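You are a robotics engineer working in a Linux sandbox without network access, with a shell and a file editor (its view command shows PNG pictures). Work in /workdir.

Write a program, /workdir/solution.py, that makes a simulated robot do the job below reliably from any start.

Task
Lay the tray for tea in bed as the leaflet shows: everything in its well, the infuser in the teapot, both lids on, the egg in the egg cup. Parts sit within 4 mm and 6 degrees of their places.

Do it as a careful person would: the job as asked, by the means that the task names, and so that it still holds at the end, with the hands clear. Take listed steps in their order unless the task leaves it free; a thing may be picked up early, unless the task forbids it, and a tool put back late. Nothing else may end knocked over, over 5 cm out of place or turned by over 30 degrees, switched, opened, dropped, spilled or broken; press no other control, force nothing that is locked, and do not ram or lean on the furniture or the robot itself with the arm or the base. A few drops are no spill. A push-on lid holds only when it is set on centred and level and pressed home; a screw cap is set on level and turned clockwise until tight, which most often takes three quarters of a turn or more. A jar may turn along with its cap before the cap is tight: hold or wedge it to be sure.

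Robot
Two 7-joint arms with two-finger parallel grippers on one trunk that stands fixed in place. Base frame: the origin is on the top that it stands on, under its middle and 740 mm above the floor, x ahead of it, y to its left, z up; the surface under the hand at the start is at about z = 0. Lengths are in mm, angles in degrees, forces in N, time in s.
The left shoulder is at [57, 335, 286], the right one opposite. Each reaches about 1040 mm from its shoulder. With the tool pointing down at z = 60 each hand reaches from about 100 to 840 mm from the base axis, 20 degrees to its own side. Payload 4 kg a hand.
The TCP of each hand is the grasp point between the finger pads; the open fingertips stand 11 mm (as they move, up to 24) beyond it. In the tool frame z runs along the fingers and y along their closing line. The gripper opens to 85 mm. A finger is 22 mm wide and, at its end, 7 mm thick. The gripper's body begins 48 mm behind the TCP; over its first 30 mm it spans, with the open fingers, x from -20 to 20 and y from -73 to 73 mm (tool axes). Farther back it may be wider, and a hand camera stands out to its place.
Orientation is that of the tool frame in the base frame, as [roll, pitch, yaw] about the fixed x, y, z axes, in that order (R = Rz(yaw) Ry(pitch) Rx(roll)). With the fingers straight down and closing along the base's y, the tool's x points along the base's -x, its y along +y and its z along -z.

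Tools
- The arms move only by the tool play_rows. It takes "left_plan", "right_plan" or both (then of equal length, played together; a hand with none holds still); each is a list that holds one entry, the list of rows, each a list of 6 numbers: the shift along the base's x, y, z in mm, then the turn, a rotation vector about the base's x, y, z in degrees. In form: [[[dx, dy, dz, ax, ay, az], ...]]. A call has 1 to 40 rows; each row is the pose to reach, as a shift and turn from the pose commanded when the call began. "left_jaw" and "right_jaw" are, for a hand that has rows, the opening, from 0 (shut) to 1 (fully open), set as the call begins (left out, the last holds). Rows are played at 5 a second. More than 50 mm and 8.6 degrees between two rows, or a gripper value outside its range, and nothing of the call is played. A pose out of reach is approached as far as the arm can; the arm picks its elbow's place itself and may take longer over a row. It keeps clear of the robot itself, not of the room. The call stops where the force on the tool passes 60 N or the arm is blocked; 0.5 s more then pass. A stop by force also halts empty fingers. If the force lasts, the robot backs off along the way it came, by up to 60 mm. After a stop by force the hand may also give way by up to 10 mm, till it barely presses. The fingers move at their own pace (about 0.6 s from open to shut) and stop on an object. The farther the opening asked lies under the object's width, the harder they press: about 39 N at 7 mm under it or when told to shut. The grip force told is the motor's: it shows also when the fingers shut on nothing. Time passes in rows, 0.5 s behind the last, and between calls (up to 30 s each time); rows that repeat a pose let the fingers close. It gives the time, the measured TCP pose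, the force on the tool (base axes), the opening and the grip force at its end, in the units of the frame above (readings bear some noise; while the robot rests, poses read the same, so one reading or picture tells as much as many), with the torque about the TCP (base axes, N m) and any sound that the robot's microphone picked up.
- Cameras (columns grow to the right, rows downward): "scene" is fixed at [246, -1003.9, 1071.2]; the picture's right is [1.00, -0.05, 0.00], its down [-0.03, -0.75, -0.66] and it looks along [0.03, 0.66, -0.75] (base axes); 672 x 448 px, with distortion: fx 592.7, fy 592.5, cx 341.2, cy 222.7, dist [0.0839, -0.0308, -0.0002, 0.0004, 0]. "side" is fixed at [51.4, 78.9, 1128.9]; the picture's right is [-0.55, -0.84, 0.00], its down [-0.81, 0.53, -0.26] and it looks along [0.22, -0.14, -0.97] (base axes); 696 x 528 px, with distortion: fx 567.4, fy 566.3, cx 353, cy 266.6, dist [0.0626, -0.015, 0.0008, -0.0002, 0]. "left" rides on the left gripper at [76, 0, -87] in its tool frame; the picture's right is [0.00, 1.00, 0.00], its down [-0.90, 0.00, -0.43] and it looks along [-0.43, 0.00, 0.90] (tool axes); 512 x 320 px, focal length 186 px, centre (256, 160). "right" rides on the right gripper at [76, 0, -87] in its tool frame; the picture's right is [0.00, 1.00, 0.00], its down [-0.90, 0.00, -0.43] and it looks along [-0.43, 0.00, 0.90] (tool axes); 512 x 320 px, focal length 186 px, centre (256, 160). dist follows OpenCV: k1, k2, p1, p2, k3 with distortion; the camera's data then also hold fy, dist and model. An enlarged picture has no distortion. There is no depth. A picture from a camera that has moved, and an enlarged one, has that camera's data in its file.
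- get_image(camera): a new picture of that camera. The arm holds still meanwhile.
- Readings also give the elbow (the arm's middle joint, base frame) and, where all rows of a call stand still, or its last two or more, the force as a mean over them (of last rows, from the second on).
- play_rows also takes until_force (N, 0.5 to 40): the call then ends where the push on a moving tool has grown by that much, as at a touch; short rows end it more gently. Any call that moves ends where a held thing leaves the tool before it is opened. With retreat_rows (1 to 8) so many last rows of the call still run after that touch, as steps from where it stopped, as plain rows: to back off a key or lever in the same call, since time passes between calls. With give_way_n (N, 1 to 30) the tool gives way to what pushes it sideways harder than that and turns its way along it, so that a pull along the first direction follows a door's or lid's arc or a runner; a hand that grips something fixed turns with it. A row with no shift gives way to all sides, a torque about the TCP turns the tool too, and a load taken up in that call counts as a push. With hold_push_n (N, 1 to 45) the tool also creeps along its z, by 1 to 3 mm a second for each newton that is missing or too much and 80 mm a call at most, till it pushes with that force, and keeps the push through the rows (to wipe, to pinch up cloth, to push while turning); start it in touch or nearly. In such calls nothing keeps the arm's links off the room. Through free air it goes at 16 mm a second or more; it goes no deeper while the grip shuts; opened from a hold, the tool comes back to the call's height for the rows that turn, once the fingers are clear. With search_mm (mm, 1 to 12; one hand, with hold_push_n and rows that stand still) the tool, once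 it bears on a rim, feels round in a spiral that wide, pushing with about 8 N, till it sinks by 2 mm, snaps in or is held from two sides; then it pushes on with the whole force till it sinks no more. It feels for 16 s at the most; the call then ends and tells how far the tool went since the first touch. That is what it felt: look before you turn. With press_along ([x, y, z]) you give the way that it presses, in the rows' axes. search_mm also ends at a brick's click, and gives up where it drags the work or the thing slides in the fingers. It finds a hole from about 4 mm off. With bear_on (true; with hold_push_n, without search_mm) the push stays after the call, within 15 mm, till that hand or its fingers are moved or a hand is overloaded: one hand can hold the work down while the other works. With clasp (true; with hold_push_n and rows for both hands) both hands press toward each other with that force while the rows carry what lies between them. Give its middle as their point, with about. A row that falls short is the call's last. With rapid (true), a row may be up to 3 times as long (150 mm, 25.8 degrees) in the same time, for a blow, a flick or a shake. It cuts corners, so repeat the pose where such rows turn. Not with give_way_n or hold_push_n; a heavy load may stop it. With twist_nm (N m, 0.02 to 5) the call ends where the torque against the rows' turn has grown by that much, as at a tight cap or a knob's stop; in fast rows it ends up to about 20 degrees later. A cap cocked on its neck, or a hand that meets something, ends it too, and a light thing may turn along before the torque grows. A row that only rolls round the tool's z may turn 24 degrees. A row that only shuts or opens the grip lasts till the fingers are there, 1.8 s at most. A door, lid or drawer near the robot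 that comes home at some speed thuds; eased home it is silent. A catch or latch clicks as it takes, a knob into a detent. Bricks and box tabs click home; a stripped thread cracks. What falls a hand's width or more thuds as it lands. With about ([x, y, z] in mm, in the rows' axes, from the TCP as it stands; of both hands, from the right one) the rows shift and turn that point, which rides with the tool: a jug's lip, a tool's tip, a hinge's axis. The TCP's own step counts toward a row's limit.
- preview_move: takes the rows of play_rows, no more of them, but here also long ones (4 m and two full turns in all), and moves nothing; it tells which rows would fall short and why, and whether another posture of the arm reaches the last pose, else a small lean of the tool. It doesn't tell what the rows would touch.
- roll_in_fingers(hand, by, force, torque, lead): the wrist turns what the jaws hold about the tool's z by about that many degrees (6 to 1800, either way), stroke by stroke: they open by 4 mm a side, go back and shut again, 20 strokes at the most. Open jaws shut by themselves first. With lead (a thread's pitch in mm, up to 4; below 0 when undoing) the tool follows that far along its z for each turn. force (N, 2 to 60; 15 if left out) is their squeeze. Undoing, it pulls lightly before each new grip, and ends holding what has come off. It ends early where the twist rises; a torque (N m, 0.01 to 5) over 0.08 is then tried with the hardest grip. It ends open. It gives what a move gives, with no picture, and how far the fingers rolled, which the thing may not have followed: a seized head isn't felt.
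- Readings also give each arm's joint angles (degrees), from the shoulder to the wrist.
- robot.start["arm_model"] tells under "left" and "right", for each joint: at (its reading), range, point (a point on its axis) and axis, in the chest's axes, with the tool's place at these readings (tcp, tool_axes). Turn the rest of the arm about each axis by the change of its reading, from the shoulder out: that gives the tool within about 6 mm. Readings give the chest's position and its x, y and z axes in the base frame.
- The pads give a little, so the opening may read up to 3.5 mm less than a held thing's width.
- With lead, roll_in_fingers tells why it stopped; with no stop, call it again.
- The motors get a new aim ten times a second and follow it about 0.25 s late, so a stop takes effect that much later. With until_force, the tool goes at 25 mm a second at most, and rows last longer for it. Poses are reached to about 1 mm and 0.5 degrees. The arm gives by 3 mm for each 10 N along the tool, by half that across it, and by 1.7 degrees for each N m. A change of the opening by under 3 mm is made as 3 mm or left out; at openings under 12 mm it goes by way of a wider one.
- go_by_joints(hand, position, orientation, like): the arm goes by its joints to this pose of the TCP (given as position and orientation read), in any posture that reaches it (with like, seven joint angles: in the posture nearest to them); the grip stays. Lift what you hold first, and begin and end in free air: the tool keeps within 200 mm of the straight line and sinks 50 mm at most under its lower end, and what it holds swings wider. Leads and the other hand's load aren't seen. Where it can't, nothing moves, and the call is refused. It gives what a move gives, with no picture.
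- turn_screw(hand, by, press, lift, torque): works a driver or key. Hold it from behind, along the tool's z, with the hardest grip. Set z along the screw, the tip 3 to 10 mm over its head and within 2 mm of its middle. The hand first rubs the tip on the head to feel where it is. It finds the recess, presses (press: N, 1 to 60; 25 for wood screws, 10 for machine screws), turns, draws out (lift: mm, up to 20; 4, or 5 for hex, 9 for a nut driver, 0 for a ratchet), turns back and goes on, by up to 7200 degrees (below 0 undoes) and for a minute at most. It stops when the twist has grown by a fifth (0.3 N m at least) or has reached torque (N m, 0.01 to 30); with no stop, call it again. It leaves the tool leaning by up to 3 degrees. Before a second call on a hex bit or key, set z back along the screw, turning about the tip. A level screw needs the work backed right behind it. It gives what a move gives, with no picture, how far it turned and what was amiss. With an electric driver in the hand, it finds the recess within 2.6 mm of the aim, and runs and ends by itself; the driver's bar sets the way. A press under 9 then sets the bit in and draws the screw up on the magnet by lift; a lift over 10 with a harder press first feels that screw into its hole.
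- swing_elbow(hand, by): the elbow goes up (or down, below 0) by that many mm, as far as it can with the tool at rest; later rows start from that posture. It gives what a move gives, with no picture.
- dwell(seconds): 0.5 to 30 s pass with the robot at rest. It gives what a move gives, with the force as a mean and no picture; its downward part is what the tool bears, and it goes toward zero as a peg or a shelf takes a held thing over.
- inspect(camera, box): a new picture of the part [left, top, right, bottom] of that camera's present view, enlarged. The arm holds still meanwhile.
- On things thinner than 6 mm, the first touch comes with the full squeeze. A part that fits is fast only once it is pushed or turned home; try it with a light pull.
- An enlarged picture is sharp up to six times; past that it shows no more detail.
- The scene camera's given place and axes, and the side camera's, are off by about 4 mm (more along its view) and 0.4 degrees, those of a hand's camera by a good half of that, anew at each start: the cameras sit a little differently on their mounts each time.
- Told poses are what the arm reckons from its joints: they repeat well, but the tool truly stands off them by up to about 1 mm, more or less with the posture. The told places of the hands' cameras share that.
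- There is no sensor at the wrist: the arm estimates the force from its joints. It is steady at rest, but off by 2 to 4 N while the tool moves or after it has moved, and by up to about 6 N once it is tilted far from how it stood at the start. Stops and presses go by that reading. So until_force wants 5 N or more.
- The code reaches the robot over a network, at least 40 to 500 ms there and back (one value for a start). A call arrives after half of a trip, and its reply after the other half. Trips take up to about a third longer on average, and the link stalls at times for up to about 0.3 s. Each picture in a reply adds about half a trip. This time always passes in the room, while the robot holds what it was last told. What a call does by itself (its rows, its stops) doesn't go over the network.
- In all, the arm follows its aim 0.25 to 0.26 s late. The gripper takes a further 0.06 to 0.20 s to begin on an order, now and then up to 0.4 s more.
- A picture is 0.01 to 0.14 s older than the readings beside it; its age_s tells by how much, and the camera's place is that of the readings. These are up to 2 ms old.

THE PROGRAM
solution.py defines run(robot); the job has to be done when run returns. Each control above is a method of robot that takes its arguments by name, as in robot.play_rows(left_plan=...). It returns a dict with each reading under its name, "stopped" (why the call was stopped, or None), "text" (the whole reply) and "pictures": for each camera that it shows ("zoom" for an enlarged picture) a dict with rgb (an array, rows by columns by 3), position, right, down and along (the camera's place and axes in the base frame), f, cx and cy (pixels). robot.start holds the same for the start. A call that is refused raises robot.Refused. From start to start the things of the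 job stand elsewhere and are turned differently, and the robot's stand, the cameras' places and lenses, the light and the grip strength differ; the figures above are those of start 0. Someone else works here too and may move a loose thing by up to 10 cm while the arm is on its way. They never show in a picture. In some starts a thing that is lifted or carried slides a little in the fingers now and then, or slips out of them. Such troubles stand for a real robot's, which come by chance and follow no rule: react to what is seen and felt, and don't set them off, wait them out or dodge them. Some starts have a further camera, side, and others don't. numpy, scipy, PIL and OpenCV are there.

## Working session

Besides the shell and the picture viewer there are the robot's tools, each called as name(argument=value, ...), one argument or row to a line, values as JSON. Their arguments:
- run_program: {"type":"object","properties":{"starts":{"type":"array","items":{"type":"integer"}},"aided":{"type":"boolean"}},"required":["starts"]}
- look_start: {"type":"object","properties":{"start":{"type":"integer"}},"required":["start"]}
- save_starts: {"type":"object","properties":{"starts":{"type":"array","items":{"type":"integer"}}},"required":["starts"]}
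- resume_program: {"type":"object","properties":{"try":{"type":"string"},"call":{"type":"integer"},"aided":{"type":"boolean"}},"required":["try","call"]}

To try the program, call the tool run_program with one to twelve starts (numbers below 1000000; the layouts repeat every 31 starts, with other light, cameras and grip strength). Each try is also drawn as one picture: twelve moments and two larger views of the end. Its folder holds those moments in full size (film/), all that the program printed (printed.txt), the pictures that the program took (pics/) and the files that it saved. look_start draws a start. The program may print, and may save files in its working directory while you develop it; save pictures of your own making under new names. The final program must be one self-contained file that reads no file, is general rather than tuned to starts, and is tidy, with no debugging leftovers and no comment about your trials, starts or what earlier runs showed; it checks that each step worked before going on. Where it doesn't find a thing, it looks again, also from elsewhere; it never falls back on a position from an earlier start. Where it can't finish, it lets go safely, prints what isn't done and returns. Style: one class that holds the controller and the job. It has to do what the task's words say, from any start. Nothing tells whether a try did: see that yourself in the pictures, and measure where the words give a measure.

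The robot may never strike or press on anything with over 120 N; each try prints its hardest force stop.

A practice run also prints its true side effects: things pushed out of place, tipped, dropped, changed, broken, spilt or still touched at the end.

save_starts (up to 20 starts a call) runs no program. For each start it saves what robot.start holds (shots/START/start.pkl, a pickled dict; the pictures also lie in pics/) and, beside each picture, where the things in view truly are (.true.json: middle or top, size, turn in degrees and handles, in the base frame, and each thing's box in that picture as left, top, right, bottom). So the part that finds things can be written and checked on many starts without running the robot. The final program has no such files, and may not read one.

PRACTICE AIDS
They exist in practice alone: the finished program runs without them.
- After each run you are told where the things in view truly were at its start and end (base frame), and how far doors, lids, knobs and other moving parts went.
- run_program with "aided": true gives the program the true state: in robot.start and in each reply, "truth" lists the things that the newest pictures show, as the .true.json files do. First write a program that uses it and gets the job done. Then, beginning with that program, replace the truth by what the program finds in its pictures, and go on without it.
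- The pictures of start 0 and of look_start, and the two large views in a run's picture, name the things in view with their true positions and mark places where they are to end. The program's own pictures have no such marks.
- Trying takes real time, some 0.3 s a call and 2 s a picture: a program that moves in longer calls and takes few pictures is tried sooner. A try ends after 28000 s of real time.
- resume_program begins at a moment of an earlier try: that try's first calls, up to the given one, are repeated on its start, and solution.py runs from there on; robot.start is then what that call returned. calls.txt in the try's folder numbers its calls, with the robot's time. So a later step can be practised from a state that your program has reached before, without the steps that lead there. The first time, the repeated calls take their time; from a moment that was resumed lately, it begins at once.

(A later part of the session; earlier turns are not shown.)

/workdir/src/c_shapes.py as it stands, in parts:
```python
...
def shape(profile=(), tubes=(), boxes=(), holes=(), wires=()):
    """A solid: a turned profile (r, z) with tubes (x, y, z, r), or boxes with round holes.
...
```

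View /workdir/dev/m2002.png

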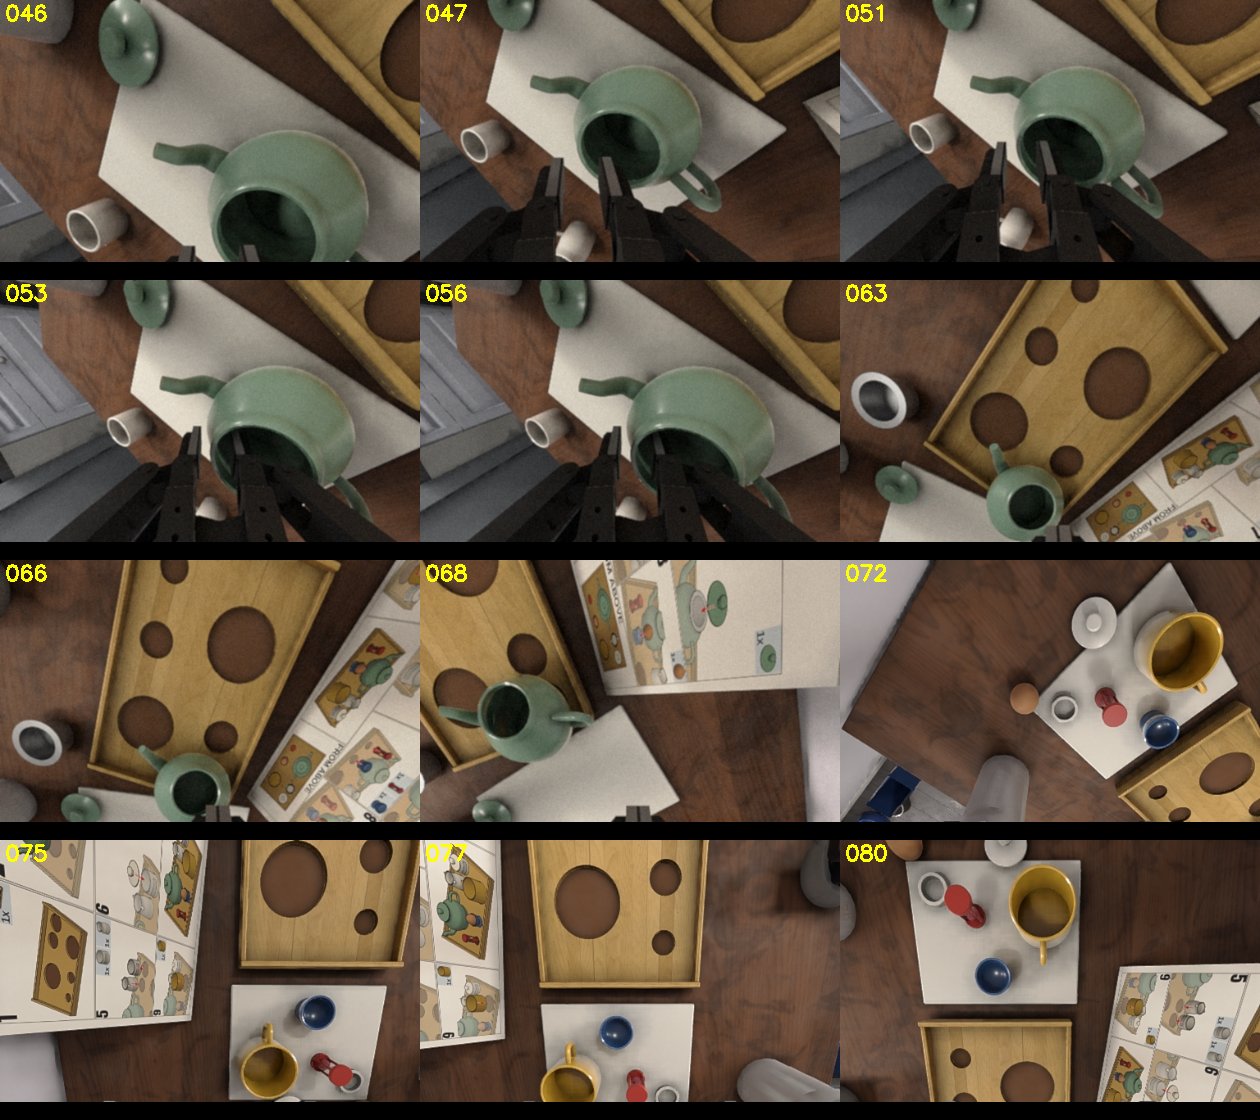

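```bash
cd /workdir && cat src/f_finding.py
```

```text
# ----------------------------------------------------------------- finding

WHOLE_TOP = (-100, -800, 780, 680)
LOOSE, SNUG = (5, 5, 4, 10, 10, 6), (1.5, 1.5, 1, 1, 1, 2)
SEEN, PLAIN = 0.33, 0.42
SLIGHT_TURN, ANY_TURN = 16, 180
EGG_LIES_AT = 98
LEVELS = 4, 28, 52, 74, 98  # the top and its boards, and the heights of the things on it


def chroma(view, colours):
    """Log red/green, log blue/green and log green, against the tray's in the same camera."""
    return np.log(colours + 4) @ np.float32([[1, 0, 0], [-1, -1, 1], [0, 1, 0]]) - np.float32(view.balance)


def likeness(chromas, colour):
    return np.exp(-0.25 * np.sum(((chromas - colour[0]) / colour[1]) ** 2, axis=-1))


def top_view(views, z, area, cell, others, feature):
    """The mean over the views of a feature, on the level plane at a height.

    Rows run along x and columns along y, over an area (x0, y0, x1, y1). Views
    from straight above count most; where none sees the plane, the mean is 0.
    """
    axes = [np.arange(area[axis], area[axis + 2], cell) for axis in (0, 1)]
    grid = np.stack(np.meshgrid(*axes, [z], indexing="ij"), axis=-1)[:, :, 0].astype(float)
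    total, weights = 0, np.full(grid.shape[:2] + (1,), 0.02, np.float32)
    for view in views:
        coarse = cv2.resize(grid, None, fx=cell / 12, fy=cell / 12)
        points = coarse.reshape(-1, 3)
        weight = unit(view.camera[:3, 3] - points)[:, 2] ** 6 * unhidden(view, points, others)
        weight = cv2.erode(np.float32(weight).reshape(coarse.shape[:2]), np.ones((3, 3)))
        weight = cv2.resize(weight, grid.shape[1::-1])[..., None]
        to_picture = np.array([[view.f, 0, view.centre[0]], [0, view.f, view.centre[1]], [0, 0, 1]]) \
            @ view.camera[:3, :3].T @ np.c_[Y * cell, X * cell, grid[0, 0] - view.camera[:3, 3]]
        picture = cv2.warpPerspective(view.image, to_picture, grid.shape[1::-1], borderMode=cv2.BORDER_REPLICATE,
                                      flags=cv2.INTER_LINEAR | cv2.WARP_INVERSE_MAP)
        total, weights = total + weight * feature(view, picture), weights + weight
    return np.float32(total / weights), grid


def edge_field(picture):
    """Edge strength times the cosine and sine of twice the edge's angle."""
    picture = cv2.GaussianBlur(picture, (0, 0), 0.6)
    along_x, along_y = (cv2.Sobel(picture, -1, *order) / 4 for order in ((0, 1), (1, 0)))
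    field = np.stack([np.sum(along_x ** 2 - along_y ** 2, axis=2), np.sum(2 * along_x * along_y, axis=2)], axis=2)
    size = np.sqrt(norm(field))
    return field / (size * (size + 0.08 * (norm(picture) + 25)) + 1e-6)[..., None]


def response(field, lines, cell):
    """How well an outline (rows of point and direction), laid about each cell, lies on edges."""
    half = int(np.abs(lines[:, :2]).max() / cell) + 4
    span = np.arange(-half, half + 1) * cell
    away = norm(np.stack(np.meshgrid(span, span, indexing="ij"), axis=-1)[:, :, None] - lines[:, :2])
    band = np.exp(-0.5 * (away.min(axis=2) / 1.8) ** 2)
    angle = 2 * np.arctan2(lines[:, 3], -lines[:, 4])[away.argmin(axis=2)]
    return sum(cv2.filter2D(field[..., index], -1, np.float32(band * wave(angle) / band.sum()))
               for index, wave in enumerate((np.cos, np.sin)))


def ring(radius):
    outward = heading(np.arange(0, 360, 2))
    return np.c_[radius * outward, np.cross(UP, outward)]


def find_tray(views):
    """The pose at which the tray's six wells lie best on round edges."""
    field, grid = top_view(views, DECK, WHOLE_TOP, 2, [], lambda view, picture: edge_field(picture))
    rings = [response(field, ring(radius), 2) for _, _, radius in WELLS.values()]
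    best = []
    for yaw in np.arange(-180, 180, 2):
        shifts = np.int32(np.round(np.array(list(WELLS.values())) * (1, 1, 0) @ turn(UP * yaw).T / 2))
        score = sum(np.roll(each, -shift[:2], axis=(0, 1)) for each, shift in zip(rings, shifts))
        best.append((score.max(), yaw, grid.reshape(-1, 3)[score.argmax()]))
    _, yaw, place = max(best, key=lambda entry: entry[0])
    return fit(SHAPES["tray"], standing(place * (1, 1, 0), yaw), views, [], 8, (4, 4, .5, .1, .1, 2))


def mount_errors(tray, views):
    """The errors of the hand cameras' mounts and of the tray's pose, from how the views disagree."""
    about, sights = to_base(tray, SHAPES["tray"].middle), []
    for view in views:
        seen = fit(SHAPES["tray"], tray, [view], [], 9, (8, 8, 12, 1.5, 1.5, 1.5))
        if seen.count > 250 and seen.score > 0.45:
            rotation = view.camera[:3, :3]
            lever = np.radians(np.cross(rotation.T, about - view.camera[:3, 3]).T)
            effect = np.block([[rotation, lever], [np.zeros((3, 3)), rotation]])
            noise = np.linalg.inv(seen.weight + 1e-3 * np.eye(6)) + (effect * np.repeat([.1, .002], 3)) @ effect.T
            model = np.hstack([np.eye(6)] + [-effect * (view.hand == hand) for hand in HANDS])
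            sights.append((model, np.linalg.inv(noise), step_between(tray, seen.pose, about)))
    prior = np.diag(np.r_[20, 20, .3, .05, .05, 5, np.tile([2, 2, 4, .25, .25, .25], 2)] ** -2.0)
    expected = np.r_[step_between(tray, standing(tray[:3, 3] * (1, 1, 0), azimuth(tray[:, 0])), about), np.zeros(12)]
    trust = np.ones(len(sights))
    for _ in range(5):
        errors = np.linalg.solve(prior + sum(t * m.T @ w @ m for t, (m, w, _) in zip(trust, sights)),
                                 prior @ expected + sum(t * m.T @ w @ s for t, (m, w, s) in zip(trust, sights)))
        trust = np.array([1 / (1 + (s - m @ errors) @ w @ (s - m @ errors) / 20) for m, w, s in sights])
    return Record(tray=nudged(tray, errors[:6], about),
                  mounts={hand: frame(step[:3], turn(step[3:])) for hand, step in zip(HANDS, errors[6:].reshape(2, 6))})


def deck_chroma(tray, views):
    """The chroma that these views give the tray's bamboo."""
    points = np.array(list(product(range(-160, 161, 10), range(-100, 101, 10), [DECK])))
    points = to_base(tray, points[core_distance(SHAPES["tray"], points) < 0.5])
    colours = [sample(view.image, project(view, points)[0])[unhidden(view, points, [])] for view in views]
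    return chroma(Record(balance=0), np.median(np.vstack(colours), axis=0))


def best_rectangle(inside, grid, size, yaws):
    """Where a rectangle is best filled by high values and bordered by low ones."""
    cell = grid[1, 0, 0] - grid[0, 0, 0]
    span = np.arange(-int(norm(size) / 2 / cell) - 5, int(norm(size) / 2 / cell) + 6) * cell
    offsets = np.stack(np.meshgrid(span, span, [0], indexing="ij"), axis=-1)[:, :, 0]
    best = []
    for yaw in yaws:
        beyond = np.max(np.abs(offsets @ turn(UP * yaw))[..., :2] - size / 2, axis=-1)
        kernel = np.clip(-beyond / cell, -1, 1) * (np.abs(beyond) < 25)
        score = cv2.filter2D(inside, -1, np.float32(kernel), borderType=cv2.BORDER_CONSTANT)
        best.append((score.max(), yaw, grid.reshape(-1, 3)[score.argmax()]))
    _, yaw, place = max(best, key=lambda entry: entry[0])
    return standing(place, yaw)


def find_table_and_leaflet(tray, views):
    """The middle of the table's top, and the leaflet that faces the robot from behind the tray."""
    bare, grid = top_view(views, 0, WHOLE_TOP, 4, [], lambda view, picture: np.where(
        likeness(chroma(view, picture), TABLE_COLOUR) > 0.3, 1, -1)[..., None])
    table = best_rectangle(bare[..., 0], grid, TABLE_SIZE, [0])[:2, 3]
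    beyond_tray = (grid[..., 0] > tray[0, 3] + 110) & np.all(np.abs(grid[..., :2] - table) < TABLE_SIZE / 2, axis=-1)
    guess = best_rectangle(-bare[..., 0] * beyond_tray, grid, np.array([420, 193]), range(-120, -59, 3))
    return table, fit(SHAPES["leaflet"], guess, views, [], 20, (10, 10, .5, .1, .1, 3))


def colour_match(name, pose, views, others):
    """How well the pictures show a part's colour within its outline, from 0 to 1."""
    matches = [np.zeros(1)]
    for view in views:
        points = outline(SHAPES[name], to_own(pose, view.camera[:3, 3]), "body")[:, :3]
        points = to_base(pose, points + 0.2 * (points.mean(axis=0) - points))
        colours = sample(view.image, project(view, points)[0])[unhidden(view, points, others)]
        matches.append(likeness(chroma(view, colours), LOOKS[name].colour))
    return np.concatenate(matches).mean()


def tube_backing(name, pose, views, others, slack):
    """How well a part's handle, spout or posts lie on edges, from 0 to 1."""
    edges = gather(SHAPES[name], pose, views, others, 6, "tubes")
    return 0 if edges is None else nearest_edges(edges, np.zeros(6), slack)[0].sum() / (len(edges.place) + 8)


def measure(name, guess, views, others, reach=10, spread=LOOSE):
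    """Fits a part near a guess; its merit tells how well both outline and colour agree."""
    solid = SHAPES[name]
    seen = fit(solid, guess, views, others, reach, spread, "body")
    seen.colour = colour_match(name, seen.pose, views, others)
    seen.merit = seen.score * min(1, 0.2 + 1.6 * seen.colour)
    return seen


def strokes(strip):
    """What stands out of an unrolled strip at the size of a pen stroke."""
    return cv2.GaussianBlur(strip, (0, 0), 1.0) - cv2.GaussianBlur(strip, (0, 0), 3.5)


@lru_cache(maxsize=None)
def lettering():
    """The word on the sugar pot's wall, unrolled in half degrees and half millimetres."""
    strip = np.zeros((31, 720), np.float32)
    for letter, first, last in zip("SUGAR", (453, 482, 518, 555, 592), (479, 515, 553, 591, 629)):
        glyph = cv2.putText(np.zeros((120, 120), np.uint8), letter, (10, 100), cv2.FONT_HERSHEY_TRIPLEX, 3, 1, 6)
        x, y, width, height = cv2.boundingRect(glyph)
        strip[6:24, first:last] = cv2.resize(np.float32(glyph[y:y + height, x:x + width]), (last - first, 18),
                                             interpolation=cv2.INTER_AREA)
    return strokes(strip)


def read_label(pose, view, others, scope):
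    """The sugar pot's pose, turned by up to scope so that its word lies where a view shows it; and how well."""
    outward, word = heading(np.arange(0, 360, 0.5)), lettering()
    points = to_base(pose, 29.1 * outward + np.linspace(33, 18, 31)[:, None, None] * UP)
    sight = unit(to_own(pose, view.camera[:3, 3]) - 29 * outward - 25 * UP)
    shown = (np.sum(sight * outward, axis=1) > 0.2) & unhidden(view, points[15], others)
    ink = -strokes(np.log(sample(view.image, project(view, points)[0]).sum(axis=2) + 12)) * shown
    shifts = (np.arange(720) + np.arange(720)[:, None]) % 720
    power = np.sum(word ** 2, axis=0)
    match = (word.T @ ink)[np.arange(720), shifts].sum(axis=1) / np.sqrt(
        (shown[shifts] @ power + 0.1 * power.sum()) * (np.sum(ink ** 2, axis=0)[shifts] @ (power > 1e-4) + 0.2))
    match *= np.abs(wrapped(np.arange(720) / 2)) <= scope
    return pose @ standing((0, 0, 0), match.argmax() / 2), match.max()


def sand_down(pose, views):
    """The pose of a timer, turned end for end if need be so that its sand is in the lower bulb."""
    bulb = np.array(list(product((-5, 0, 5), (-5, 0, 5), (14, 18, 22, 26))))
    ends = pose, nudged(pose, np.r_[0, 0, 0, 180 * pose[:3, 0]], middle_of("timer", pose))
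    return max(ends, key=lambda end: sum(
        likeness(chroma(view, sample(view.image, project(view, to_base(end, bulb))[0])), SAND).sum() for view in views))


def far_apart(views):
    return norm(views[0].camera[:3, 3] - views[-1].camera[:3, 3]) > 120


def fit_lean(solid, guess, views, others):
    """Fits a solid so that views which disagree a little on where it is don't make it lean."""
    pose, agreeing = fit(solid, guess, views, others, 6, (3, 3, 3, 8, 8, 12)).pose, []
    for view in views:
        alone = fit(solid, pose, [view], others, 5, (2, 2, 2, 6, 6, 6)).pose
        camera = shifted(view.camera, to_base(pose, solid.middle) - to_base(alone, solid.middle))
        agreeing.append(Record(**{**vars(view), "camera": camera}))
    return fit(solid, pose, agreeing, others, 4, (1, 1, 1, 8, 8, 12))


def with_turn(name, pose, views, others, scope):
    """The pose of a part whose body is found, with its turn measured; and whether the views show that.

    Scope is how far it may have turned from this pose.
    """
    solid = SHAPES[name]
    if name == "sugar pot":
        turned, match = max((read_label(pose, view, others, scope) for view in views), key=lambda each: each[1])
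        return (turned, True) if match > 0.42 else (pose, False)
    if name == "egg":
        if not far_apart(views):
            return pose, False
        middle = middle_of(name, pose)
        guesses = [pose, nudged(pose, np.r_[0, 0, 0, 180 * pose[:3, 0]], middle)]
        if abs(tilt(pose) - 90) < 40:
            guesses = [shifted(on_its_side(name, azimuth(guess[:, 2])), middle) for guess in guesses]
        seen = max((fit_lean(solid, guess, views, others) for guess in guesses), key=lambda each: each.score)
        return seen.pose, seen.score > 0.55
    if not len(solid.balls):
        return pose, True
    if name == "timer" and lies(pose) and far_apart(views):
        pose = sand_down(pose, views)
    scope = min(scope, LOOKS[name].period // 2)
    turns = [pose @ standing((0, 0, 0), yaw) for yaw in range(-scope, scope + 1, 4)]
    guesses = pose, max(turns, key=lambda turned: tube_backing(name, turned, views, others, 1.3))
    fits = [fit(solid, guess, views, others, 6, (1, 1, 1, 2, 2, 5)).pose for guess in guesses]
    backings = [tube_backing(name, each, views, others, 0.5) for each in fits]
    best = int(backings[1] > backings[0] + 0.05)
    return (fits[best], not lies(pose) or far_apart(views)) if backings[best] > 0.36 else (pose, False)


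def nearest_views(views, point, count=3):
    """The views that show a point most nearly from above."""
    showing = [view for view in views if in_picture(view, project(view, point)[0], 0)]
    return sorted(showing, key=lambda view: -unit(view.camera[:3, 3] - point)[2])[:count]


def on_its_side(name, side):
    """A part lying with its middle at the origin and its top toward an azimuth."""
    slope = EGG_LIES_AT if name == "egg" else 90
    return frame(rotation=turn(heading(side + 90) * slope)) @ frame(-SHAPES[name].middle)


def sightings(name, views, area, others, lying, level):
    """The likeliest places, each fitted, of a part that stands or lies within an area at about this level."""
    height, radius = LOOKS[name].rim
    if lying:
        poses = [on_its_side(name, side) for side in range(0, 360, 15)]
        lines = [outline(SHAPES[name], to_own(pose, 2000 * UP), "body") for pose in poses]
        lines = [np.c_[to_base(pose, each[:, :3]), each[:, 3:] @ pose[:3, :3].T] for pose, each in zip(poses, lines)]
        height = -foot(name, poses[0])
    else:
        poses, lines = [frame(-UP * height)], [ring(radius)]
    maps, grid = top_view(views, height + level, area, 2, others, lambda view, picture: np.dstack(
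        [edge_field(picture), likeness(chroma(view, picture), LOOKS[name].colour)]))
    colour = cv2.blur(maps[..., 2], (int(0.7 * radius),) * 2)
    responses = np.array([response(maps, each, 2) for each in lines])
    score = (responses.max(axis=0) + 0.1) * (0.1 + np.minimum(colour, 0.6))
    peaks = np.argwhere((score == maximum_filter(score, 9)) & (score > 0.03))
    found = []
    for peak in sorted(map(tuple, peaks), key=lambda peak: -score[peak])[:5]:
        near, best = nearest_views(views, grid[peak]), responses[:, peak[0], peak[1]].argmax()
        guesses = [shifted(poses[index], grid[peak]) for index in {best, (best + len(poses) // 2) % len(poses)}]
        rise = support(name, guesses[0], others) - level
        if not near or rise < -25:
            continue
        if 6 < abs(rise) < 25:
            ray = near[0].camera[:3, 3] - grid[peak]
            guesses += [shifted(guess, ray * rise / ray[2]) for guess in guesses]
        reach, spread = (12, (6, 6, 4, 8, 8, 12)) if lying else (10, LOOSE)
        found += [measure(name, guess, near, others, reach, spread) for guess in guesses]
    return found


def overlap(name, pose, rival, rival_pose):
    """Whether two things would stand in each other."""
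    if rival not in LOOKS:
        return distance(SHAPES[rival], rival_pose, np.r_[middle_of(name, pose), 0][None])[0] < 6
    apart = middle_of(name, pose) - middle_of(rival, rival_pose)
    return ({name, rival} != {"egg", "egg ring"} and norm(apart[:2]) < 0.7 * (LOOKS[name].rim[1] + LOOKS[rival].rim[1])
            and apart[2] < 0.85 * SHAPES[rival].middle[2] + 4)


def find_parts(names, views, area, known, refuted, fallen):
    """The poses of those parts that the views show, apart from each other and from the known things.

    Refuted are pairs of a name and a pose at which it proved not to be. The
    egg may also lie on its side; a fallen part may, too, and on top of others.
    """
    others = [(SHAPES[name], pose) for name, pose in known.items()]
    offers = [(seen, name) for name, lying, level in product(names, (False, True), LEVELS if fallen else LEVELS[:1])
              if not lying or fallen or name == "egg" for seen in sightings(name, views, area, others, lying, level)
              if seen.merit > SEEN + 0.1 * (lying or name == "egg" or level > LEVELS[0])]
    found = {}
    for seen, name in sorted(offers, key=lambda offer: -offer[0].merit):
        if name not in found and not any(
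                overlap(name, seen.pose, rival, pose) for rival, pose in {**known, **found}.items()) and not any(
                rival == name and norm((pose - seen.pose)[:3, 3]) < 5 and seen.merit < 0.5 for rival, pose in refuted):
            found[name] = seen.pose
    return found
```

```bash
cd /workdir && ls -t dev | head -40; cat dev/harness.py; cat build.sh; cat runs/034_start2002/pics/063_zoom.json; cat src/e_vision.py
```

```text
m2002.png
final_v2.py
x_release.py
t_inf.py
t_bias.py
final_v1.py
t_egg.py
t_plan.py
harness.py
t_lie.py
all_plan.sh
mock.py
x7.py
brief.sh
ed.py
lib.py
why.py
ba_shapes.py
show.py
x6.py
t_find.py
ba_tray.py
x5.py
x4.py
x3.py
common.py
x2.py
x1.py
x_base.py
sheet.py


def run(robot):
    import sys,json,time,traceback,pickle; out=sys.stdout; sys.stdout=open("log.txt","w",buffering=1); np.set_printoptions(precision=1,suppress=True,linewidth=190)
    N={'teapot':'small green teapot','infuser':'steel infuser','teapot lid':'green teapot lid','sugar pot':'white sugar pot','milk jug':'white milk jug','sugar lid':'white sugar lid','timer':'red sand timer','egg cup':'blue egg cup','egg':'boiled egg','cup':'yellow cup','tray':'bamboo bed tray','leaflet':'tea tray leaflet'}
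    T={}; shots=[]; calls=[0]; J=[]; busy=set(); R={v:k for k,v in N.items()}
    class Proxy:
        def __getattr__(s,k):
            f=getattr(robot,k)
            if k in('start','Refused'): return f
            def g(**a):
                r=f(**a); calls[0]+=1
                if J and J[0].load: busy.add(J[0].load.name)
                for t in r.get('truth') or []:
                    o=T.get(t['name']); n=R.get(t['name'],t['name']); T[t['name']]=t
                    if o and n not in busy and (norm(np.subtract(o['centre'],t['centre']))>3.5): print('      ! #%d MOVED %s %s -> %s tilt %s'%(calls[0],n,o['centre'],t['centre'],t.get('tilt',0)))
                    if n in busy and not (J[0].load and J[0].load.name==n): busy.discard(n)
                if r.get('stopped') or 'microphone' in r.get('text','') : print('      ! #%d'%calls[0],str(r.get('stopped'))[:90],[l[:150] for l in r['text'].split('\n') if 'microphone' in l or 'sound' in l] or '')
                return r
            return g
    job=TeaTray(Proxy()); J.append(job)
    def err(n):
        t=T.get(N.get(n))
        if not t or n not in job.things: return ''
        p=job.things[n]; c=to_base(p,np.array([0,{'milk jug':9,'cup':14.5}.get(n,0),t['size'][2]/2]))
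        return 'ERR %s yaw %.1f ttilt %s'%(c-t['centre'],wrapped(azimuth(p[:,0])-t['yaw'],getattr(LOOKS.get(n),'period',360) or 1e-3),t.get('tilt',0))
    def wrap(k,after=None):
        f=getattr(job,k)
        def g(*a,**kw):
            if not after: print('%5.0f #%d p%d %s %s'%(job.readings['time'],calls[0],len(shots),k,' '.join(x if isinstance(x,str) else '%s %s %s yaw %s%s%s'%(x.name,x.hand,x.hold,x.yaw,' STATION'*(x.station is not None),' RIM'*(x.rim is not None)) for x in a if isinstance(x,(str,Record)))))
            r=f(*a,**kw)
            if after: after(r,*a)
            return r
        g.__name__=k; setattr(job,k,g)
    for k in('lay','search','study','pick','carry','put','release','lower','recover','review','find_tray_again'): wrap(k)
    wrap('picture',lambda v,*a:shots.append(dict(hand=v.hand,width=job.width(v.hand),things=dict(job.things),camera=v.camera,robot=v.robot,balance=v.balance.copy(),angles={h:job.angles(h) for h in HANDS},bounds=job.bounds,truth=dict(T))))
    def attempt(step,*a):
        try: step(*a)
        except Exception as e:
            print('%s%s: %s'%(getattr(step,'__name__',''),a,e))
            if not isinstance(e,(RuntimeError,robot.Refused)): traceback.print_exc(file=sys.stdout); print('CRASH',file=out)
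            if 'way back' in str(e): print('      angles',job.angles('left'),job.angles('right'))
            return False
        return True
    job.attempt=attempt
    if 'DROP' in globals():
        rng=np.random.default_rng(int(abs(robot.start['right_position'][0]*10))+globals().get('SEED',0)); mv=job.move; when={n:rng.uniform(0,1) for n in rng.permutation(DROP)[:globals().get('NDROP',4)]}; stage=[0]
        print('DROPS',when)
        def mv1(h,path):
            n=job.load.name if job.load else None
            if n in when and len(path)>1:
                u=when[n]
                if u>.72: when[n]=-(u-.72)/.28
                else:
                    k=int(len(path)*(abs(u) if u<0 else u/.72)); k=min(max(k,1),len(path)-1); del when[n]; mv(h,path[:k])
                    job.play(h,path[k:k+3],**{h+'_jaw':min(1,(PARTS[n].width+16)/85)}); job.play(h,[job.tools[h]]*3); raise RuntimeError('DROPPED at %s'%job.things[n][:3,3].round())
            mv(h,path)
        job.move=mv1
    last=[None]; m0=measure
    def m1(*a,**k): last[0]=m0(*a,**k); return last[0]
    globals()['measure']=m1
    def obs(r,n,*a):
        p=job.things[n]; s=last[0]; ok=n in PARTS and PARTS[n].host in job.things
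        print('        p%d %s %s s%.2f c%.2f n%d tilt %.1f %s %s'%(len(shots)-1,n,{True:'ok',False:'UNSEEN',None:'HIDDEN'}[r],s.score,s.colour,s.count,tilt(p),'off %s'%step_between(job.seat(n),p,middle_of(n,p))[[0,1,2,5]] if ok and norm((job.seat(n)-p)[:2,3])<25 else p[:3,3],err(n)),'?'*(n in job.unsure))
    wrap('observe',obs)
    wrap('spot',lambda r,names,*a:print('      spot',list(names)[:2],r,'lost',job.lost,[n for n in names if n not in job.things],[(T[N[n]]['centre'],T[N[n]].get('tilt',0)) for n in list(names)[:1] if N.get(n) in T]))
    wrap('survey',lambda r:print('%5.0f surveyed'%job.readings['time'],[int(v) for v in vars(job.bounds).values()],'tray',err('tray'),'leaflet',err('leaflet')[:30],'egg',err('egg'),'%.0f'%tilt(job.things.get('egg',np.eye(4))),T.get('succulent',{}).get('centre')))
    wrap('set_jaw',lambda r,h,w:w in(0,35) and print('      jaw',h,w,job.readings[h+'_gripper_width'],job.readings[h+'_grasp_force'],'lean %.0f'%(180-tilt(job.tools[h]))))
    if 'ONLY' in globals():
        w0=job.wanting; job.wanting=lambda:[n for n in w0() if n in ONLY]
    try: job.work()
    except Exception: traceback.print_exc(file=sys.stdout); print('CRASH',file=out)
    print('end',job.readings['time'],'cpu %.0f'%time.process_time()); pickle.dump(shots,open('shots.pkl','wb'))
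    if N['tray'] in T:
        tr=standing(np.multiply(T[N['tray']]['centre'],(1,1,0)),T[N['tray']]['yaw']); res=[]
        def nom(n): return np.zeros(3) if n=='tray' else nom(PARTS[n].host)+PARTS[n].seat
        for n in globals().get('ONLY',PARTS):
            t=T.get(N[n])
            if not t: continue
            d=to_own(tr,np.array(t['centre']))-nom(n)-(0,{'milk jug':9,'cup':14.5}.get(n,0),t['size'][2]/2); y=wrapped(t['yaw']-azimuth(tr[:,0]),PARTS[n].period or 1e-3)
            res.append('%s %.1f/%.0f/%.0f%s'%(n,norm(d),y,t.get('tilt',0),' BAD'*bool(norm(d)>3.5 or abs(y)>5 or t.get('tilt',0)>5)))
        print('TRUE',', '.join(res))
    print([n for n in PARTS if not job.in_place(n)],file=out)
#!/bin/sh
cd /workdir; cat src/[a-h]_*.py $1 > solution.py; [ -n "$2" ] && echo "$2" >> solution.py; python -c "import solution"
{"position": [284.0, -4.1, 412.2], "right": [0.7673, 0.6413, -0.0029], "down": [0.5796, -0.6916, 0.431], "along": [0.2745, -0.3324, -0.9023], "f": 312.4, "cx": 256.0, "cy": 269.5, "age_s": 0.098}# ------------------------------------------------------------------ vision

TAPS = 24


def project(view, points):
    """Where points show in a view, in pixels from the first pixel's centre, and how deep."""
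    own = to_own(view.camera, points)
    depth = np.maximum(own[..., 2], 1.0)
    return view.f * own[..., :2] / depth[..., None] + view.centre, depth


def in_picture(view, pixels, border=2):
    return np.all((pixels >= border) & (pixels <= np.array(view.image.shape[1::-1]) - 1 - border), axis=-1)


def sample(image, pixels):
    """The image at these pixels, an array of any shape with two columns."""
    flat = np.float32(pixels).reshape(-1, pixels.shape[-2], 2)
    rows = [cv2.remap(image, flat[first:first + 30000], None, cv2.INTER_LINEAR, borderMode=cv2.BORDER_REPLICATE)
            for first in range(0, len(flat), 30000)]
    return np.concatenate(rows).reshape(pixels.shape[:-1] + image.shape[2:])


def unhidden(view, points, others):
    """Which points neither the robot nor another thing hides in a view."""
    eye = view.camera[:3, 3]
    free = in_picture(view, project(view, points)[0]) & ~behind_balls(points, eye, view.robot)
    for solid, pose in others:
        if free.any():
            own, own_eye = to_own(pose, points[free]), to_own(pose, eye)
            if behind_balls(own, own_eye, np.r_[solid.middle, solid.size][None]).any():
                free[free] = ~behind(solid, own, own_eye, 0.8)
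    return free


def edges_near(solid, pose, view, others, reach, part):
    """The edges that a view shows across the outline of a solid, up to reach to each side.

    For each point of the outline: the strength and place of the edges on its
    normal, and how far it moves along that normal with a step of the pose.
    """
    eye = view.camera[:3, 3]
    lines = outline(solid, to_own(pose, eye), part)
    points, directions = to_base(pose, lines[:, :3]), lines[:, 3:] @ pose[:3, :3].T
    across = np.cross(directions, unit(points - eye))
    keep = unhidden(view, points, others) & (norm(across) > 0.2)
    if not keep.any():
        return None
    points, directions, across = points[keep], directions[keep], unit(across[keep])
    pixels, depth = project(view, points)
    normal = project(view, points + across)[0] - pixels
    tangent = unit(project(view, points + directions)[0] - pixels)
    pitch = np.median(depth) / view.f
    offsets = np.linspace(-reach, reach, 2 * TAPS + 1)
    strip = sample(view.image, pixels[:, None, None] + normal[:, None, None] * offsets[:, None]
                   + tangent[:, None, None] * np.arange(-2, 3)[:, None, None] * max(0.9, 0.5 / pitch))
    blur = max(0.7 * pitch * TAPS / reach, 0.8)
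    level = norm(gaussian_filter1d(strip.mean(axis=1), 2 * blur, axis=1, mode="nearest")) + 25
    slope = norm(gaussian_filter1d(strip.mean(axis=1), blur, axis=1, order=1, mode="nearest")) * blur * 2.5
    skew = norm(gaussian_filter1d(strip[:, 3:].mean(axis=1) - strip[:, :2].mean(axis=1), blur, axis=1, mode="nearest"))
    contrast = np.maximum(slope - 0.4 * skew, 0) / level
    left, mid, right = slope[:, :-2], slope[:, 1:-1], slope[:, 2:]
    peak = (mid > left) & (mid >= right)
    strength = np.pad(peak * contrast[:, 1:-1] / (contrast[:, 1:-1] + 0.05), ((0, 0), (1, 1)))
    fraction = np.pad(peak * (right - left) / np.maximum(4 * mid - 2 * left - 2 * right, 1e-6), ((0, 0), (1, 1)))
    lever = np.radians(np.cross(points - to_base(pose, solid.middle), across))
    return Record(strength=strength, place=offsets + fraction * reach / TAPS, motion=np.c_[across, lever],
                  pitch=np.full(len(points), pitch))


def gather(solid, pose, views, others, reach, part="all"):
    found = [edges for view in views if (edges := edges_near(solid, pose, view, others, reach, part))]
    return Record(**{key: np.concatenate([vars(edges)[key] for edges in found])
                     for key in vars(found[0])}) if found else None


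def nearest_edges(edges, step, slack):
    """For each point of the outline after a step: how well its best edge backs it, and where that lies."""
    miss = (edges.place - (edges.motion @ step)[:, None]) / np.hypot(slack, 0.6 * edges.pitch)[:, None]
    backing = edges.strength * np.exp(-0.5 * miss ** 2)
    best = np.arange(len(miss)), backing.argmax(axis=1)
    return backing[best], edges.place[best]


def best_step(edges, reach, spread, origin):
    """Searches, by ever narrower draws, for the step that lays the outline on the most edges."""
    random = np.random.default_rng(0)
    width = reach / 14 + 0.5 * np.median(edges.pitch)
    offsets = np.linspace(-reach, reach, 2 * TAPS + 1)
    backing = np.zeros((len(edges.place), 2 * TAPS + 3), np.float32)
    for lag in range(-8, 9):
        spill = np.roll(np.pad(edges.strength, ((0, 0), (9, 9))), lag, axis=1)[:, 8:-8]
        backing = np.maximum(backing, spill * np.exp(-0.5 * (lag * (offsets[1] - offsets[0]) / width) ** 2))
    backing[:, [0, -1]] = 0
    rows = random.permutation(len(backing))[:400]
    motion = edges.motion[rows]
    stiffness = motion.T @ motion / len(rows)
    mean, cover = np.zeros(6), np.linalg.inv(np.diag(spread ** -2.0) + stiffness * (3.5 / reach) ** 2)
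    for count in (1500, 600, 400, 400, 300, 300):
        steps = np.vstack([mean, mean + random.standard_normal((count, 6)) @ np.linalg.cholesky(cover).T])
        taps = np.int32(np.clip(steps @ motion.T * TAPS / reach + TAPS + 1.5, 0, 2 * TAPS + 2))
        score = backing[rows, taps].mean(axis=1) - 0.004 * np.sum(((steps - origin) / spread) ** 2, axis=1)
        elite = steps[np.argsort(-score)[:24]]
        mean = elite[0]
        cover = (elite - mean).T @ (elite - mean) / len(elite) + 0.05 * cover
    return mean


def fit(solid, guess, views, others, reach, spread, part="all"):
    """Lays the outline of a solid on the edges in the views, starting from a guess.

    It looks reach mm to each side; spread is how far the guess may be off along
    and about each axis. The result holds the pose, the score (0 to 1: how much
    of the outline is backed by edges) and the weight of the evidence.
    """
    pose, spread, searching = guess, np.array(spread, float), True
    for _ in range(6):
        edges = gather(solid, pose, views, others, reach, part)
        if edges is None or len(edges.place) < 15:
            return Record(pose=guess, score=0.0, count=0, weight=np.zeros((6, 6)))
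        about = to_base(pose, solid.middle)
        origin = step_between(pose, guess, about)
        step = best_step(edges, reach, spread, origin) if searching else np.zeros(6)
        for slack in np.array([1, .7, .5, .5]) * (reach / 10 if searching else 0.3):
            backing, place = nearest_edges(edges, step, slack)
            trust = backing / (0.15 + 0.3 * edges.pitch) ** 2 * min(1, 25 / len(place))
            weight = (edges.motion.T * trust) @ edges.motion
            step = np.linalg.solve(weight + np.diag(spread ** -2.0),
                                   edges.motion.T @ (trust * place) + origin / spread ** 2)
        pose = nudged(pose, step, about)
        if not searching:
            break
        finest = 1.2 + 2 * edges.pitch.max()
        searching, reach = reach > 1.5 * finest, max(reach / 2.2, finest)
    return Record(pose=pose, score=nearest_edges(edges, step, 0.3)[0].mean(), count=len(place), weight=weight)
```

```bash
cd /workdir && python - <<'E'
import cv2, numpy as np
ims=[]
for n in ['02_224s','03_380s','04_730s','05_1111s','06_1531s','07_1890s']:
    im=cv2.imread(f'runs/034_start2002/film/{n}.png'); h,w=im.shape[:2]
    c=cv2.resize(im[int(.2*h):int(.75*h),int(.25*w):int(.75*w)],(420,310)); cv2.putText(c,n,(5,20),0,0.7,(0,255,255),2); ims.append(c)
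cv2.imwrite('dev/m2002b.png',np.vstack([np.hstack(ims[:3]),np.hstack(ims[3:])]))
E
cat src/a_geometry.py src/c_shapes.py; nproc
```

```text
"""Lays the tea tray as the leaflet shows.

The hand cameras find every part by fitting the outline of its known shape to
the edges in the pictures. A planner picks a hand and a grasp that clear the
room at both ends, and each part is measured again in the fingers, lowered
until it is felt to sit, and checked in its place.

Lengths are in mm and angles in degrees. A pose is a 4 x 4 matrix in the base
frame. A thing's own frame has its origin under its axis, at its foot.
"""
from functools import lru_cache
from itertools import chain, islice, product
from types import SimpleNamespace as Record

import cv2
import numpy as np
from scipy.ndimage import gaussian_filter1d, maximum_filter
from scipy.spatial.transform import Rotation

X, Y, UP = np.eye(3)


# ---------------------------------------------------------------- geometry

def norm(vectors):
    return np.sqrt(np.sum(np.square(vectors), axis=-1))


def unit(vectors):
    return vectors / np.maximum(norm(vectors), 1e-9)[..., None]


def wrapped(angle, period=360):
    return (angle + period / 2) % period - period / 2


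def heading(angle):
    """The level unit vectors at these azimuths."""
    angle = np.radians(angle)
    return np.stack([np.cos(angle), np.sin(angle), np.zeros_like(angle)], axis=-1)


def azimuth(vector):
    return np.degrees(np.arctan2(vector[1], vector[0]))


def turn(vector):
    """The rotation matrix of a rotation vector."""
    return cv2.Rodrigues(np.radians(vector, dtype=float))[0]


def turn_vector(rotation):
    return Rotation.from_matrix(rotation[:3, :3]).as_rotvec(degrees=True)


def frame(position=(0, 0, 0), rotation=np.eye(3)):
    pose = np.eye(4)
    pose[:3, :3], pose[:3, 3] = rotation, position
    return pose


def standing(position, yaw=0):
    return frame(position, turn(UP * yaw))


def inverse(pose):
    return frame(-pose[:3, 3] @ pose[:3, :3], pose[:3, :3].T)


def to_base(pose, points):
    return points @ pose[:3, :3].T + pose[:3, 3]


def to_own(pose, points):
    return (points - pose[:3, 3]) @ pose[:3, :3]


def shifted(pose, shift):
    return frame(pose[:3, 3] + shift, pose[:3, :3])


def at_height(pose, z):
    return shifted(pose, UP * (z - pose[2, 3]))


def nudged(pose, step, about):
    """The pose after a shift (step[:3]) and a turn (step[3:]) about a point."""
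    rotation = turn(step[3:])
    return frame(about + step[:3] - rotation @ about, rotation) @ pose


def step_between(start, end, about=None):
    """The shift and turn about a point that take one pose to another."""
    about = start[:3, 3] if about is None else about
    motion = end @ inverse(start)
    return np.r_[to_base(motion, about) - about, turn_vector(motion)]


def tilt(pose):
    """The angle between a pose's z axis and the vertical."""
    return np.degrees(np.arccos(np.clip(pose[2, 2], -1, 1)))


def spaced(corners, spacing):
    """Points about this far apart along a polyline."""
    corners = np.asarray(corners, float)
    along = np.r_[0, np.cumsum(norm(np.diff(corners[:, :3], axis=0)))]
    stations = np.linspace(0, along[-1], max(2, round(along[-1] / spacing) + 1))
    return np.stack([np.interp(stations, along, column) for column in corners.T], axis=1)


def tool_rotation(side, lean=0):
    """Fingers down, the camera at this azimuth, the fingers leaning toward it."""
    return turn(UP * side) @ np.diag([1., -1, -1]) @ turn(Y * lean)


# ------------------------------------------------------------------ shapes

CELL, RIM = 0.25, 30


def shape(profile=(), tubes=(), boxes=(), holes=(), wires=()):
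    """A solid: a turned profile (r, z) with tubes (x, y, z, r), or boxes with round holes.

    The profile runs from the axis out along the foot, up the outside and back
    to the axis. Wires are further edges, as lines through points.
    """
    solid = Record(profile=np.array(profile, float), boxes=boxes, holes=holes, field=None)
    runs = [spaced(tube, 2.5) for tube in tubes]
    solid.balls = np.vstack(runs + [np.empty((0, 4))])
    solid.runs = np.vstack([unit(np.gradient(each[:, :3], axis=0)) for each in runs] + [np.empty((0, 3))])
    lines = [spaced(wire, 5) for wire in wires]
    solid.wires = np.vstack([np.c_[line, unit(np.gradient(line, axis=0))] for line in lines]
                            + [np.empty((0, 6))])
    if len(profile):
        radius, height = solid.profile.max(axis=0)
        corners = np.array([(-radius, -radius, 0), (radius, radius, height)])
        mask = np.zeros((int((radius + RIM) / CELL), int((height + 2 * RIM) / CELL)), np.uint8)
        cv2.fillPoly(mask, [np.int32((solid.profile + (0, RIM))[:, ::-1] / CELL + 0.5)], 1)
        outside, inside = (cv2.distanceTransform(part, cv2.DIST_L2, cv2.DIST_MASK_PRECISE)
                           for part in (1 - mask, mask))
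        solid.field = (outside - inside + mask) * CELL
        sides = unit(np.diff(solid.profile, axis=0))
        solid.normals = np.c_[sides[:, 1], -sides[:, 0]]
        solid.creases = np.sum(sides[:-1] * sides[1:], axis=1) < np.cos(np.radians(38))
        solid.skin = np.vstack([solid.balls] + [
            np.c_[circle(0, 0, z, r, int(r / 2) + 2), np.zeros(int(r / 2) + 2)]
            for r, z in spaced(solid.profile[:solid.profile[:, 1].argmax() + 1], 10)])
        solid.rings = np.array([(vertex, angle) for vertex, (r, _) in enumerate(solid.profile[1:-1])
                                for angle in np.linspace(0, 360, int(2 * r) + 6, endpoint=False)])
    else:
        corners = np.vstack([to_base(pose, np.array(list(product(*zip(-half, half))))) for pose, half in boxes])
    solid.low, solid.high = corners.min(axis=0), corners.max(axis=0)
    solid.middle = (solid.low + solid.high) / 2
    solid.size = max([norm(solid.high - solid.middle), *(norm(solid.balls[:, :3] - solid.middle) + solid.balls[:, 3])])
    return solid


def box(low, high, pose=np.eye(4)):
    low, high = np.array(low, float), np.array(high, float)
    return pose @ frame((low + high) / 2), (high - low) / 2


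def circle(x, y, z, radius, count=145):
    return (x, y, z) + radius * heading(np.linspace(0, 360, count))


def core_distance(solid, points):
    """How far points in its own frame lie outside a solid, tubes aside."""
    if solid.field is not None:
        cells = np.stack([np.hypot(points[..., 0], points[..., 1]), points[..., 2] + RIM], axis=-1) / CELL
        held = np.clip(cells, 0, np.array(solid.field.shape) - 1)
        near = solid.field[tuple(np.moveaxis(np.int32(held + 0.5), -1, 0))]
        return np.where(near > 0, np.hypot(near, norm(cells - held) * CELL), near)
    beyond = np.array([np.abs(to_own(pose, points)) - half for pose, half in solid.boxes])
    near = np.min(norm(np.maximum(beyond, 0)) + np.minimum(beyond.max(axis=-1), 0), axis=0)
    for x, y, floor, radius in solid.holes:
        near = np.maximum(near, np.minimum(radius - norm(points[..., :2] - (x, y)), points[..., 2] - floor))
    return near


def distance(solid, pose, balls):
    """How far each ball lies from a solid at a pose; only roughly where that is far."""
    points = to_own(pose, balls[:, :3])
    result = norm(points - solid.middle) - solid.size - balls[:, 3]
    near = result < 40
    if near.any():
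        own = np.c_[points[near], balls[near, 3]]
        result[near] = core_distance(solid, own[:, :3]) - own[:, 3]
        if len(solid.balls):
            result[near] = np.minimum(result[near], gap(own, solid.balls))
    return result


def behind_balls(points, eye, balls):
    """Which points the balls hide from the eye."""
    rays, offsets = unit(points - eye), balls[:, :3] - eye
    along = rays @ offsets.T
    miss = np.sum(offsets ** 2, axis=1) - along ** 2 - balls[:, 3] ** 2
    entry = along - np.sqrt(np.maximum(-miss, 0))
    return np.any((miss < 0) & (along > 0) & (entry < norm(points - eye)[:, None]), axis=1)


def behind(solid, points, eye, margin):
    """Which points the solid, grown by a margin, hides from the eye (all in its frame)."""
    hidden = behind_balls(points, eye, solid.balls + (0, 0, 0, margin))
    rays = unit(eye - points) + 1e-9
    grown = max(margin, 0)
    walls = (np.array([solid.low - grown, solid.high + grown])[:, None] - points) / rays
    enter = np.maximum(walls.min(axis=0).max(axis=1), 0)
    leave = np.minimum(walls.max(axis=0).min(axis=1), norm(eye - points))
    through = (leave > enter) & ~hidden
    if through.any():
        steps = enter[through, None] + (leave - enter)[through, None] * np.linspace(0.01, 1, 36) ** 1.3
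        samples = points[through, None] + steps[..., None] * rays[through, None]
        hidden[through] = core_distance(solid, samples).min(axis=1) < margin
    return hidden


def turned_outline(solid, eye):
    """Points and directions along the rims and the silhouette of a turned profile."""
    vertex, outward = np.int32(solid.rings[:, 0]), heading(solid.rings[:, 1])
    r, z = solid.profile[vertex + 1].T
    sight = np.c_[outward @ eye - r, eye[2] - z]
    before, after = (np.sum(sight * solid.normals[vertex + side], axis=1) > 0 for side in (0, 1))
    rings = np.c_[outward * r[:, None] + UP * z[:, None], np.cross(UP, outward)]
    lines = [rings[(before != after) | (before & solid.creases[vertex])]]
    for start, end, normal in zip(solid.profile, solid.profile[1:], solid.normals):
        level, reach = normal @ (start - (0, eye[2])), normal[0] * norm(eye[:2])
        count = round(norm(end - start) / 3)
        if abs(level) < abs(reach) and count:
            r, z = (start + np.outer((np.arange(count) + 0.5) / count, end - start)).T
            for outward in heading(azimuth(eye) + np.degrees(np.arccos(level / reach)) * np.array([-1, 1])):
                direction = normal[0] * UP - normal[1] * outward
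                lines.append(np.c_[np.outer(r, outward) + np.outer(z, UP), np.tile(direction, (count, 1))])
    return np.vstack(lines)


def outline(solid, eye, part):
    """The edges of a solid that show from the eye, as rows of point and direction.

    The part is "body", "tubes" or "all". Everything is in the solid's frame.
    """
    lines = [solid.wires]
    if part != "tubes" and solid.field is not None:
        lines.append(turned_outline(solid, eye))
    if part != "body":
        aside = unit(np.cross(solid.runs, solid.balls[:, :3] - eye)) * solid.balls[:, 3:]
        lines += [np.c_[solid.balls[:, :3] + side * aside, solid.runs] for side in (-1, 1)]
    lines = np.vstack(lines)
    return lines[~behind(solid, lines[:, :3], eye, -0.45)]


2
```

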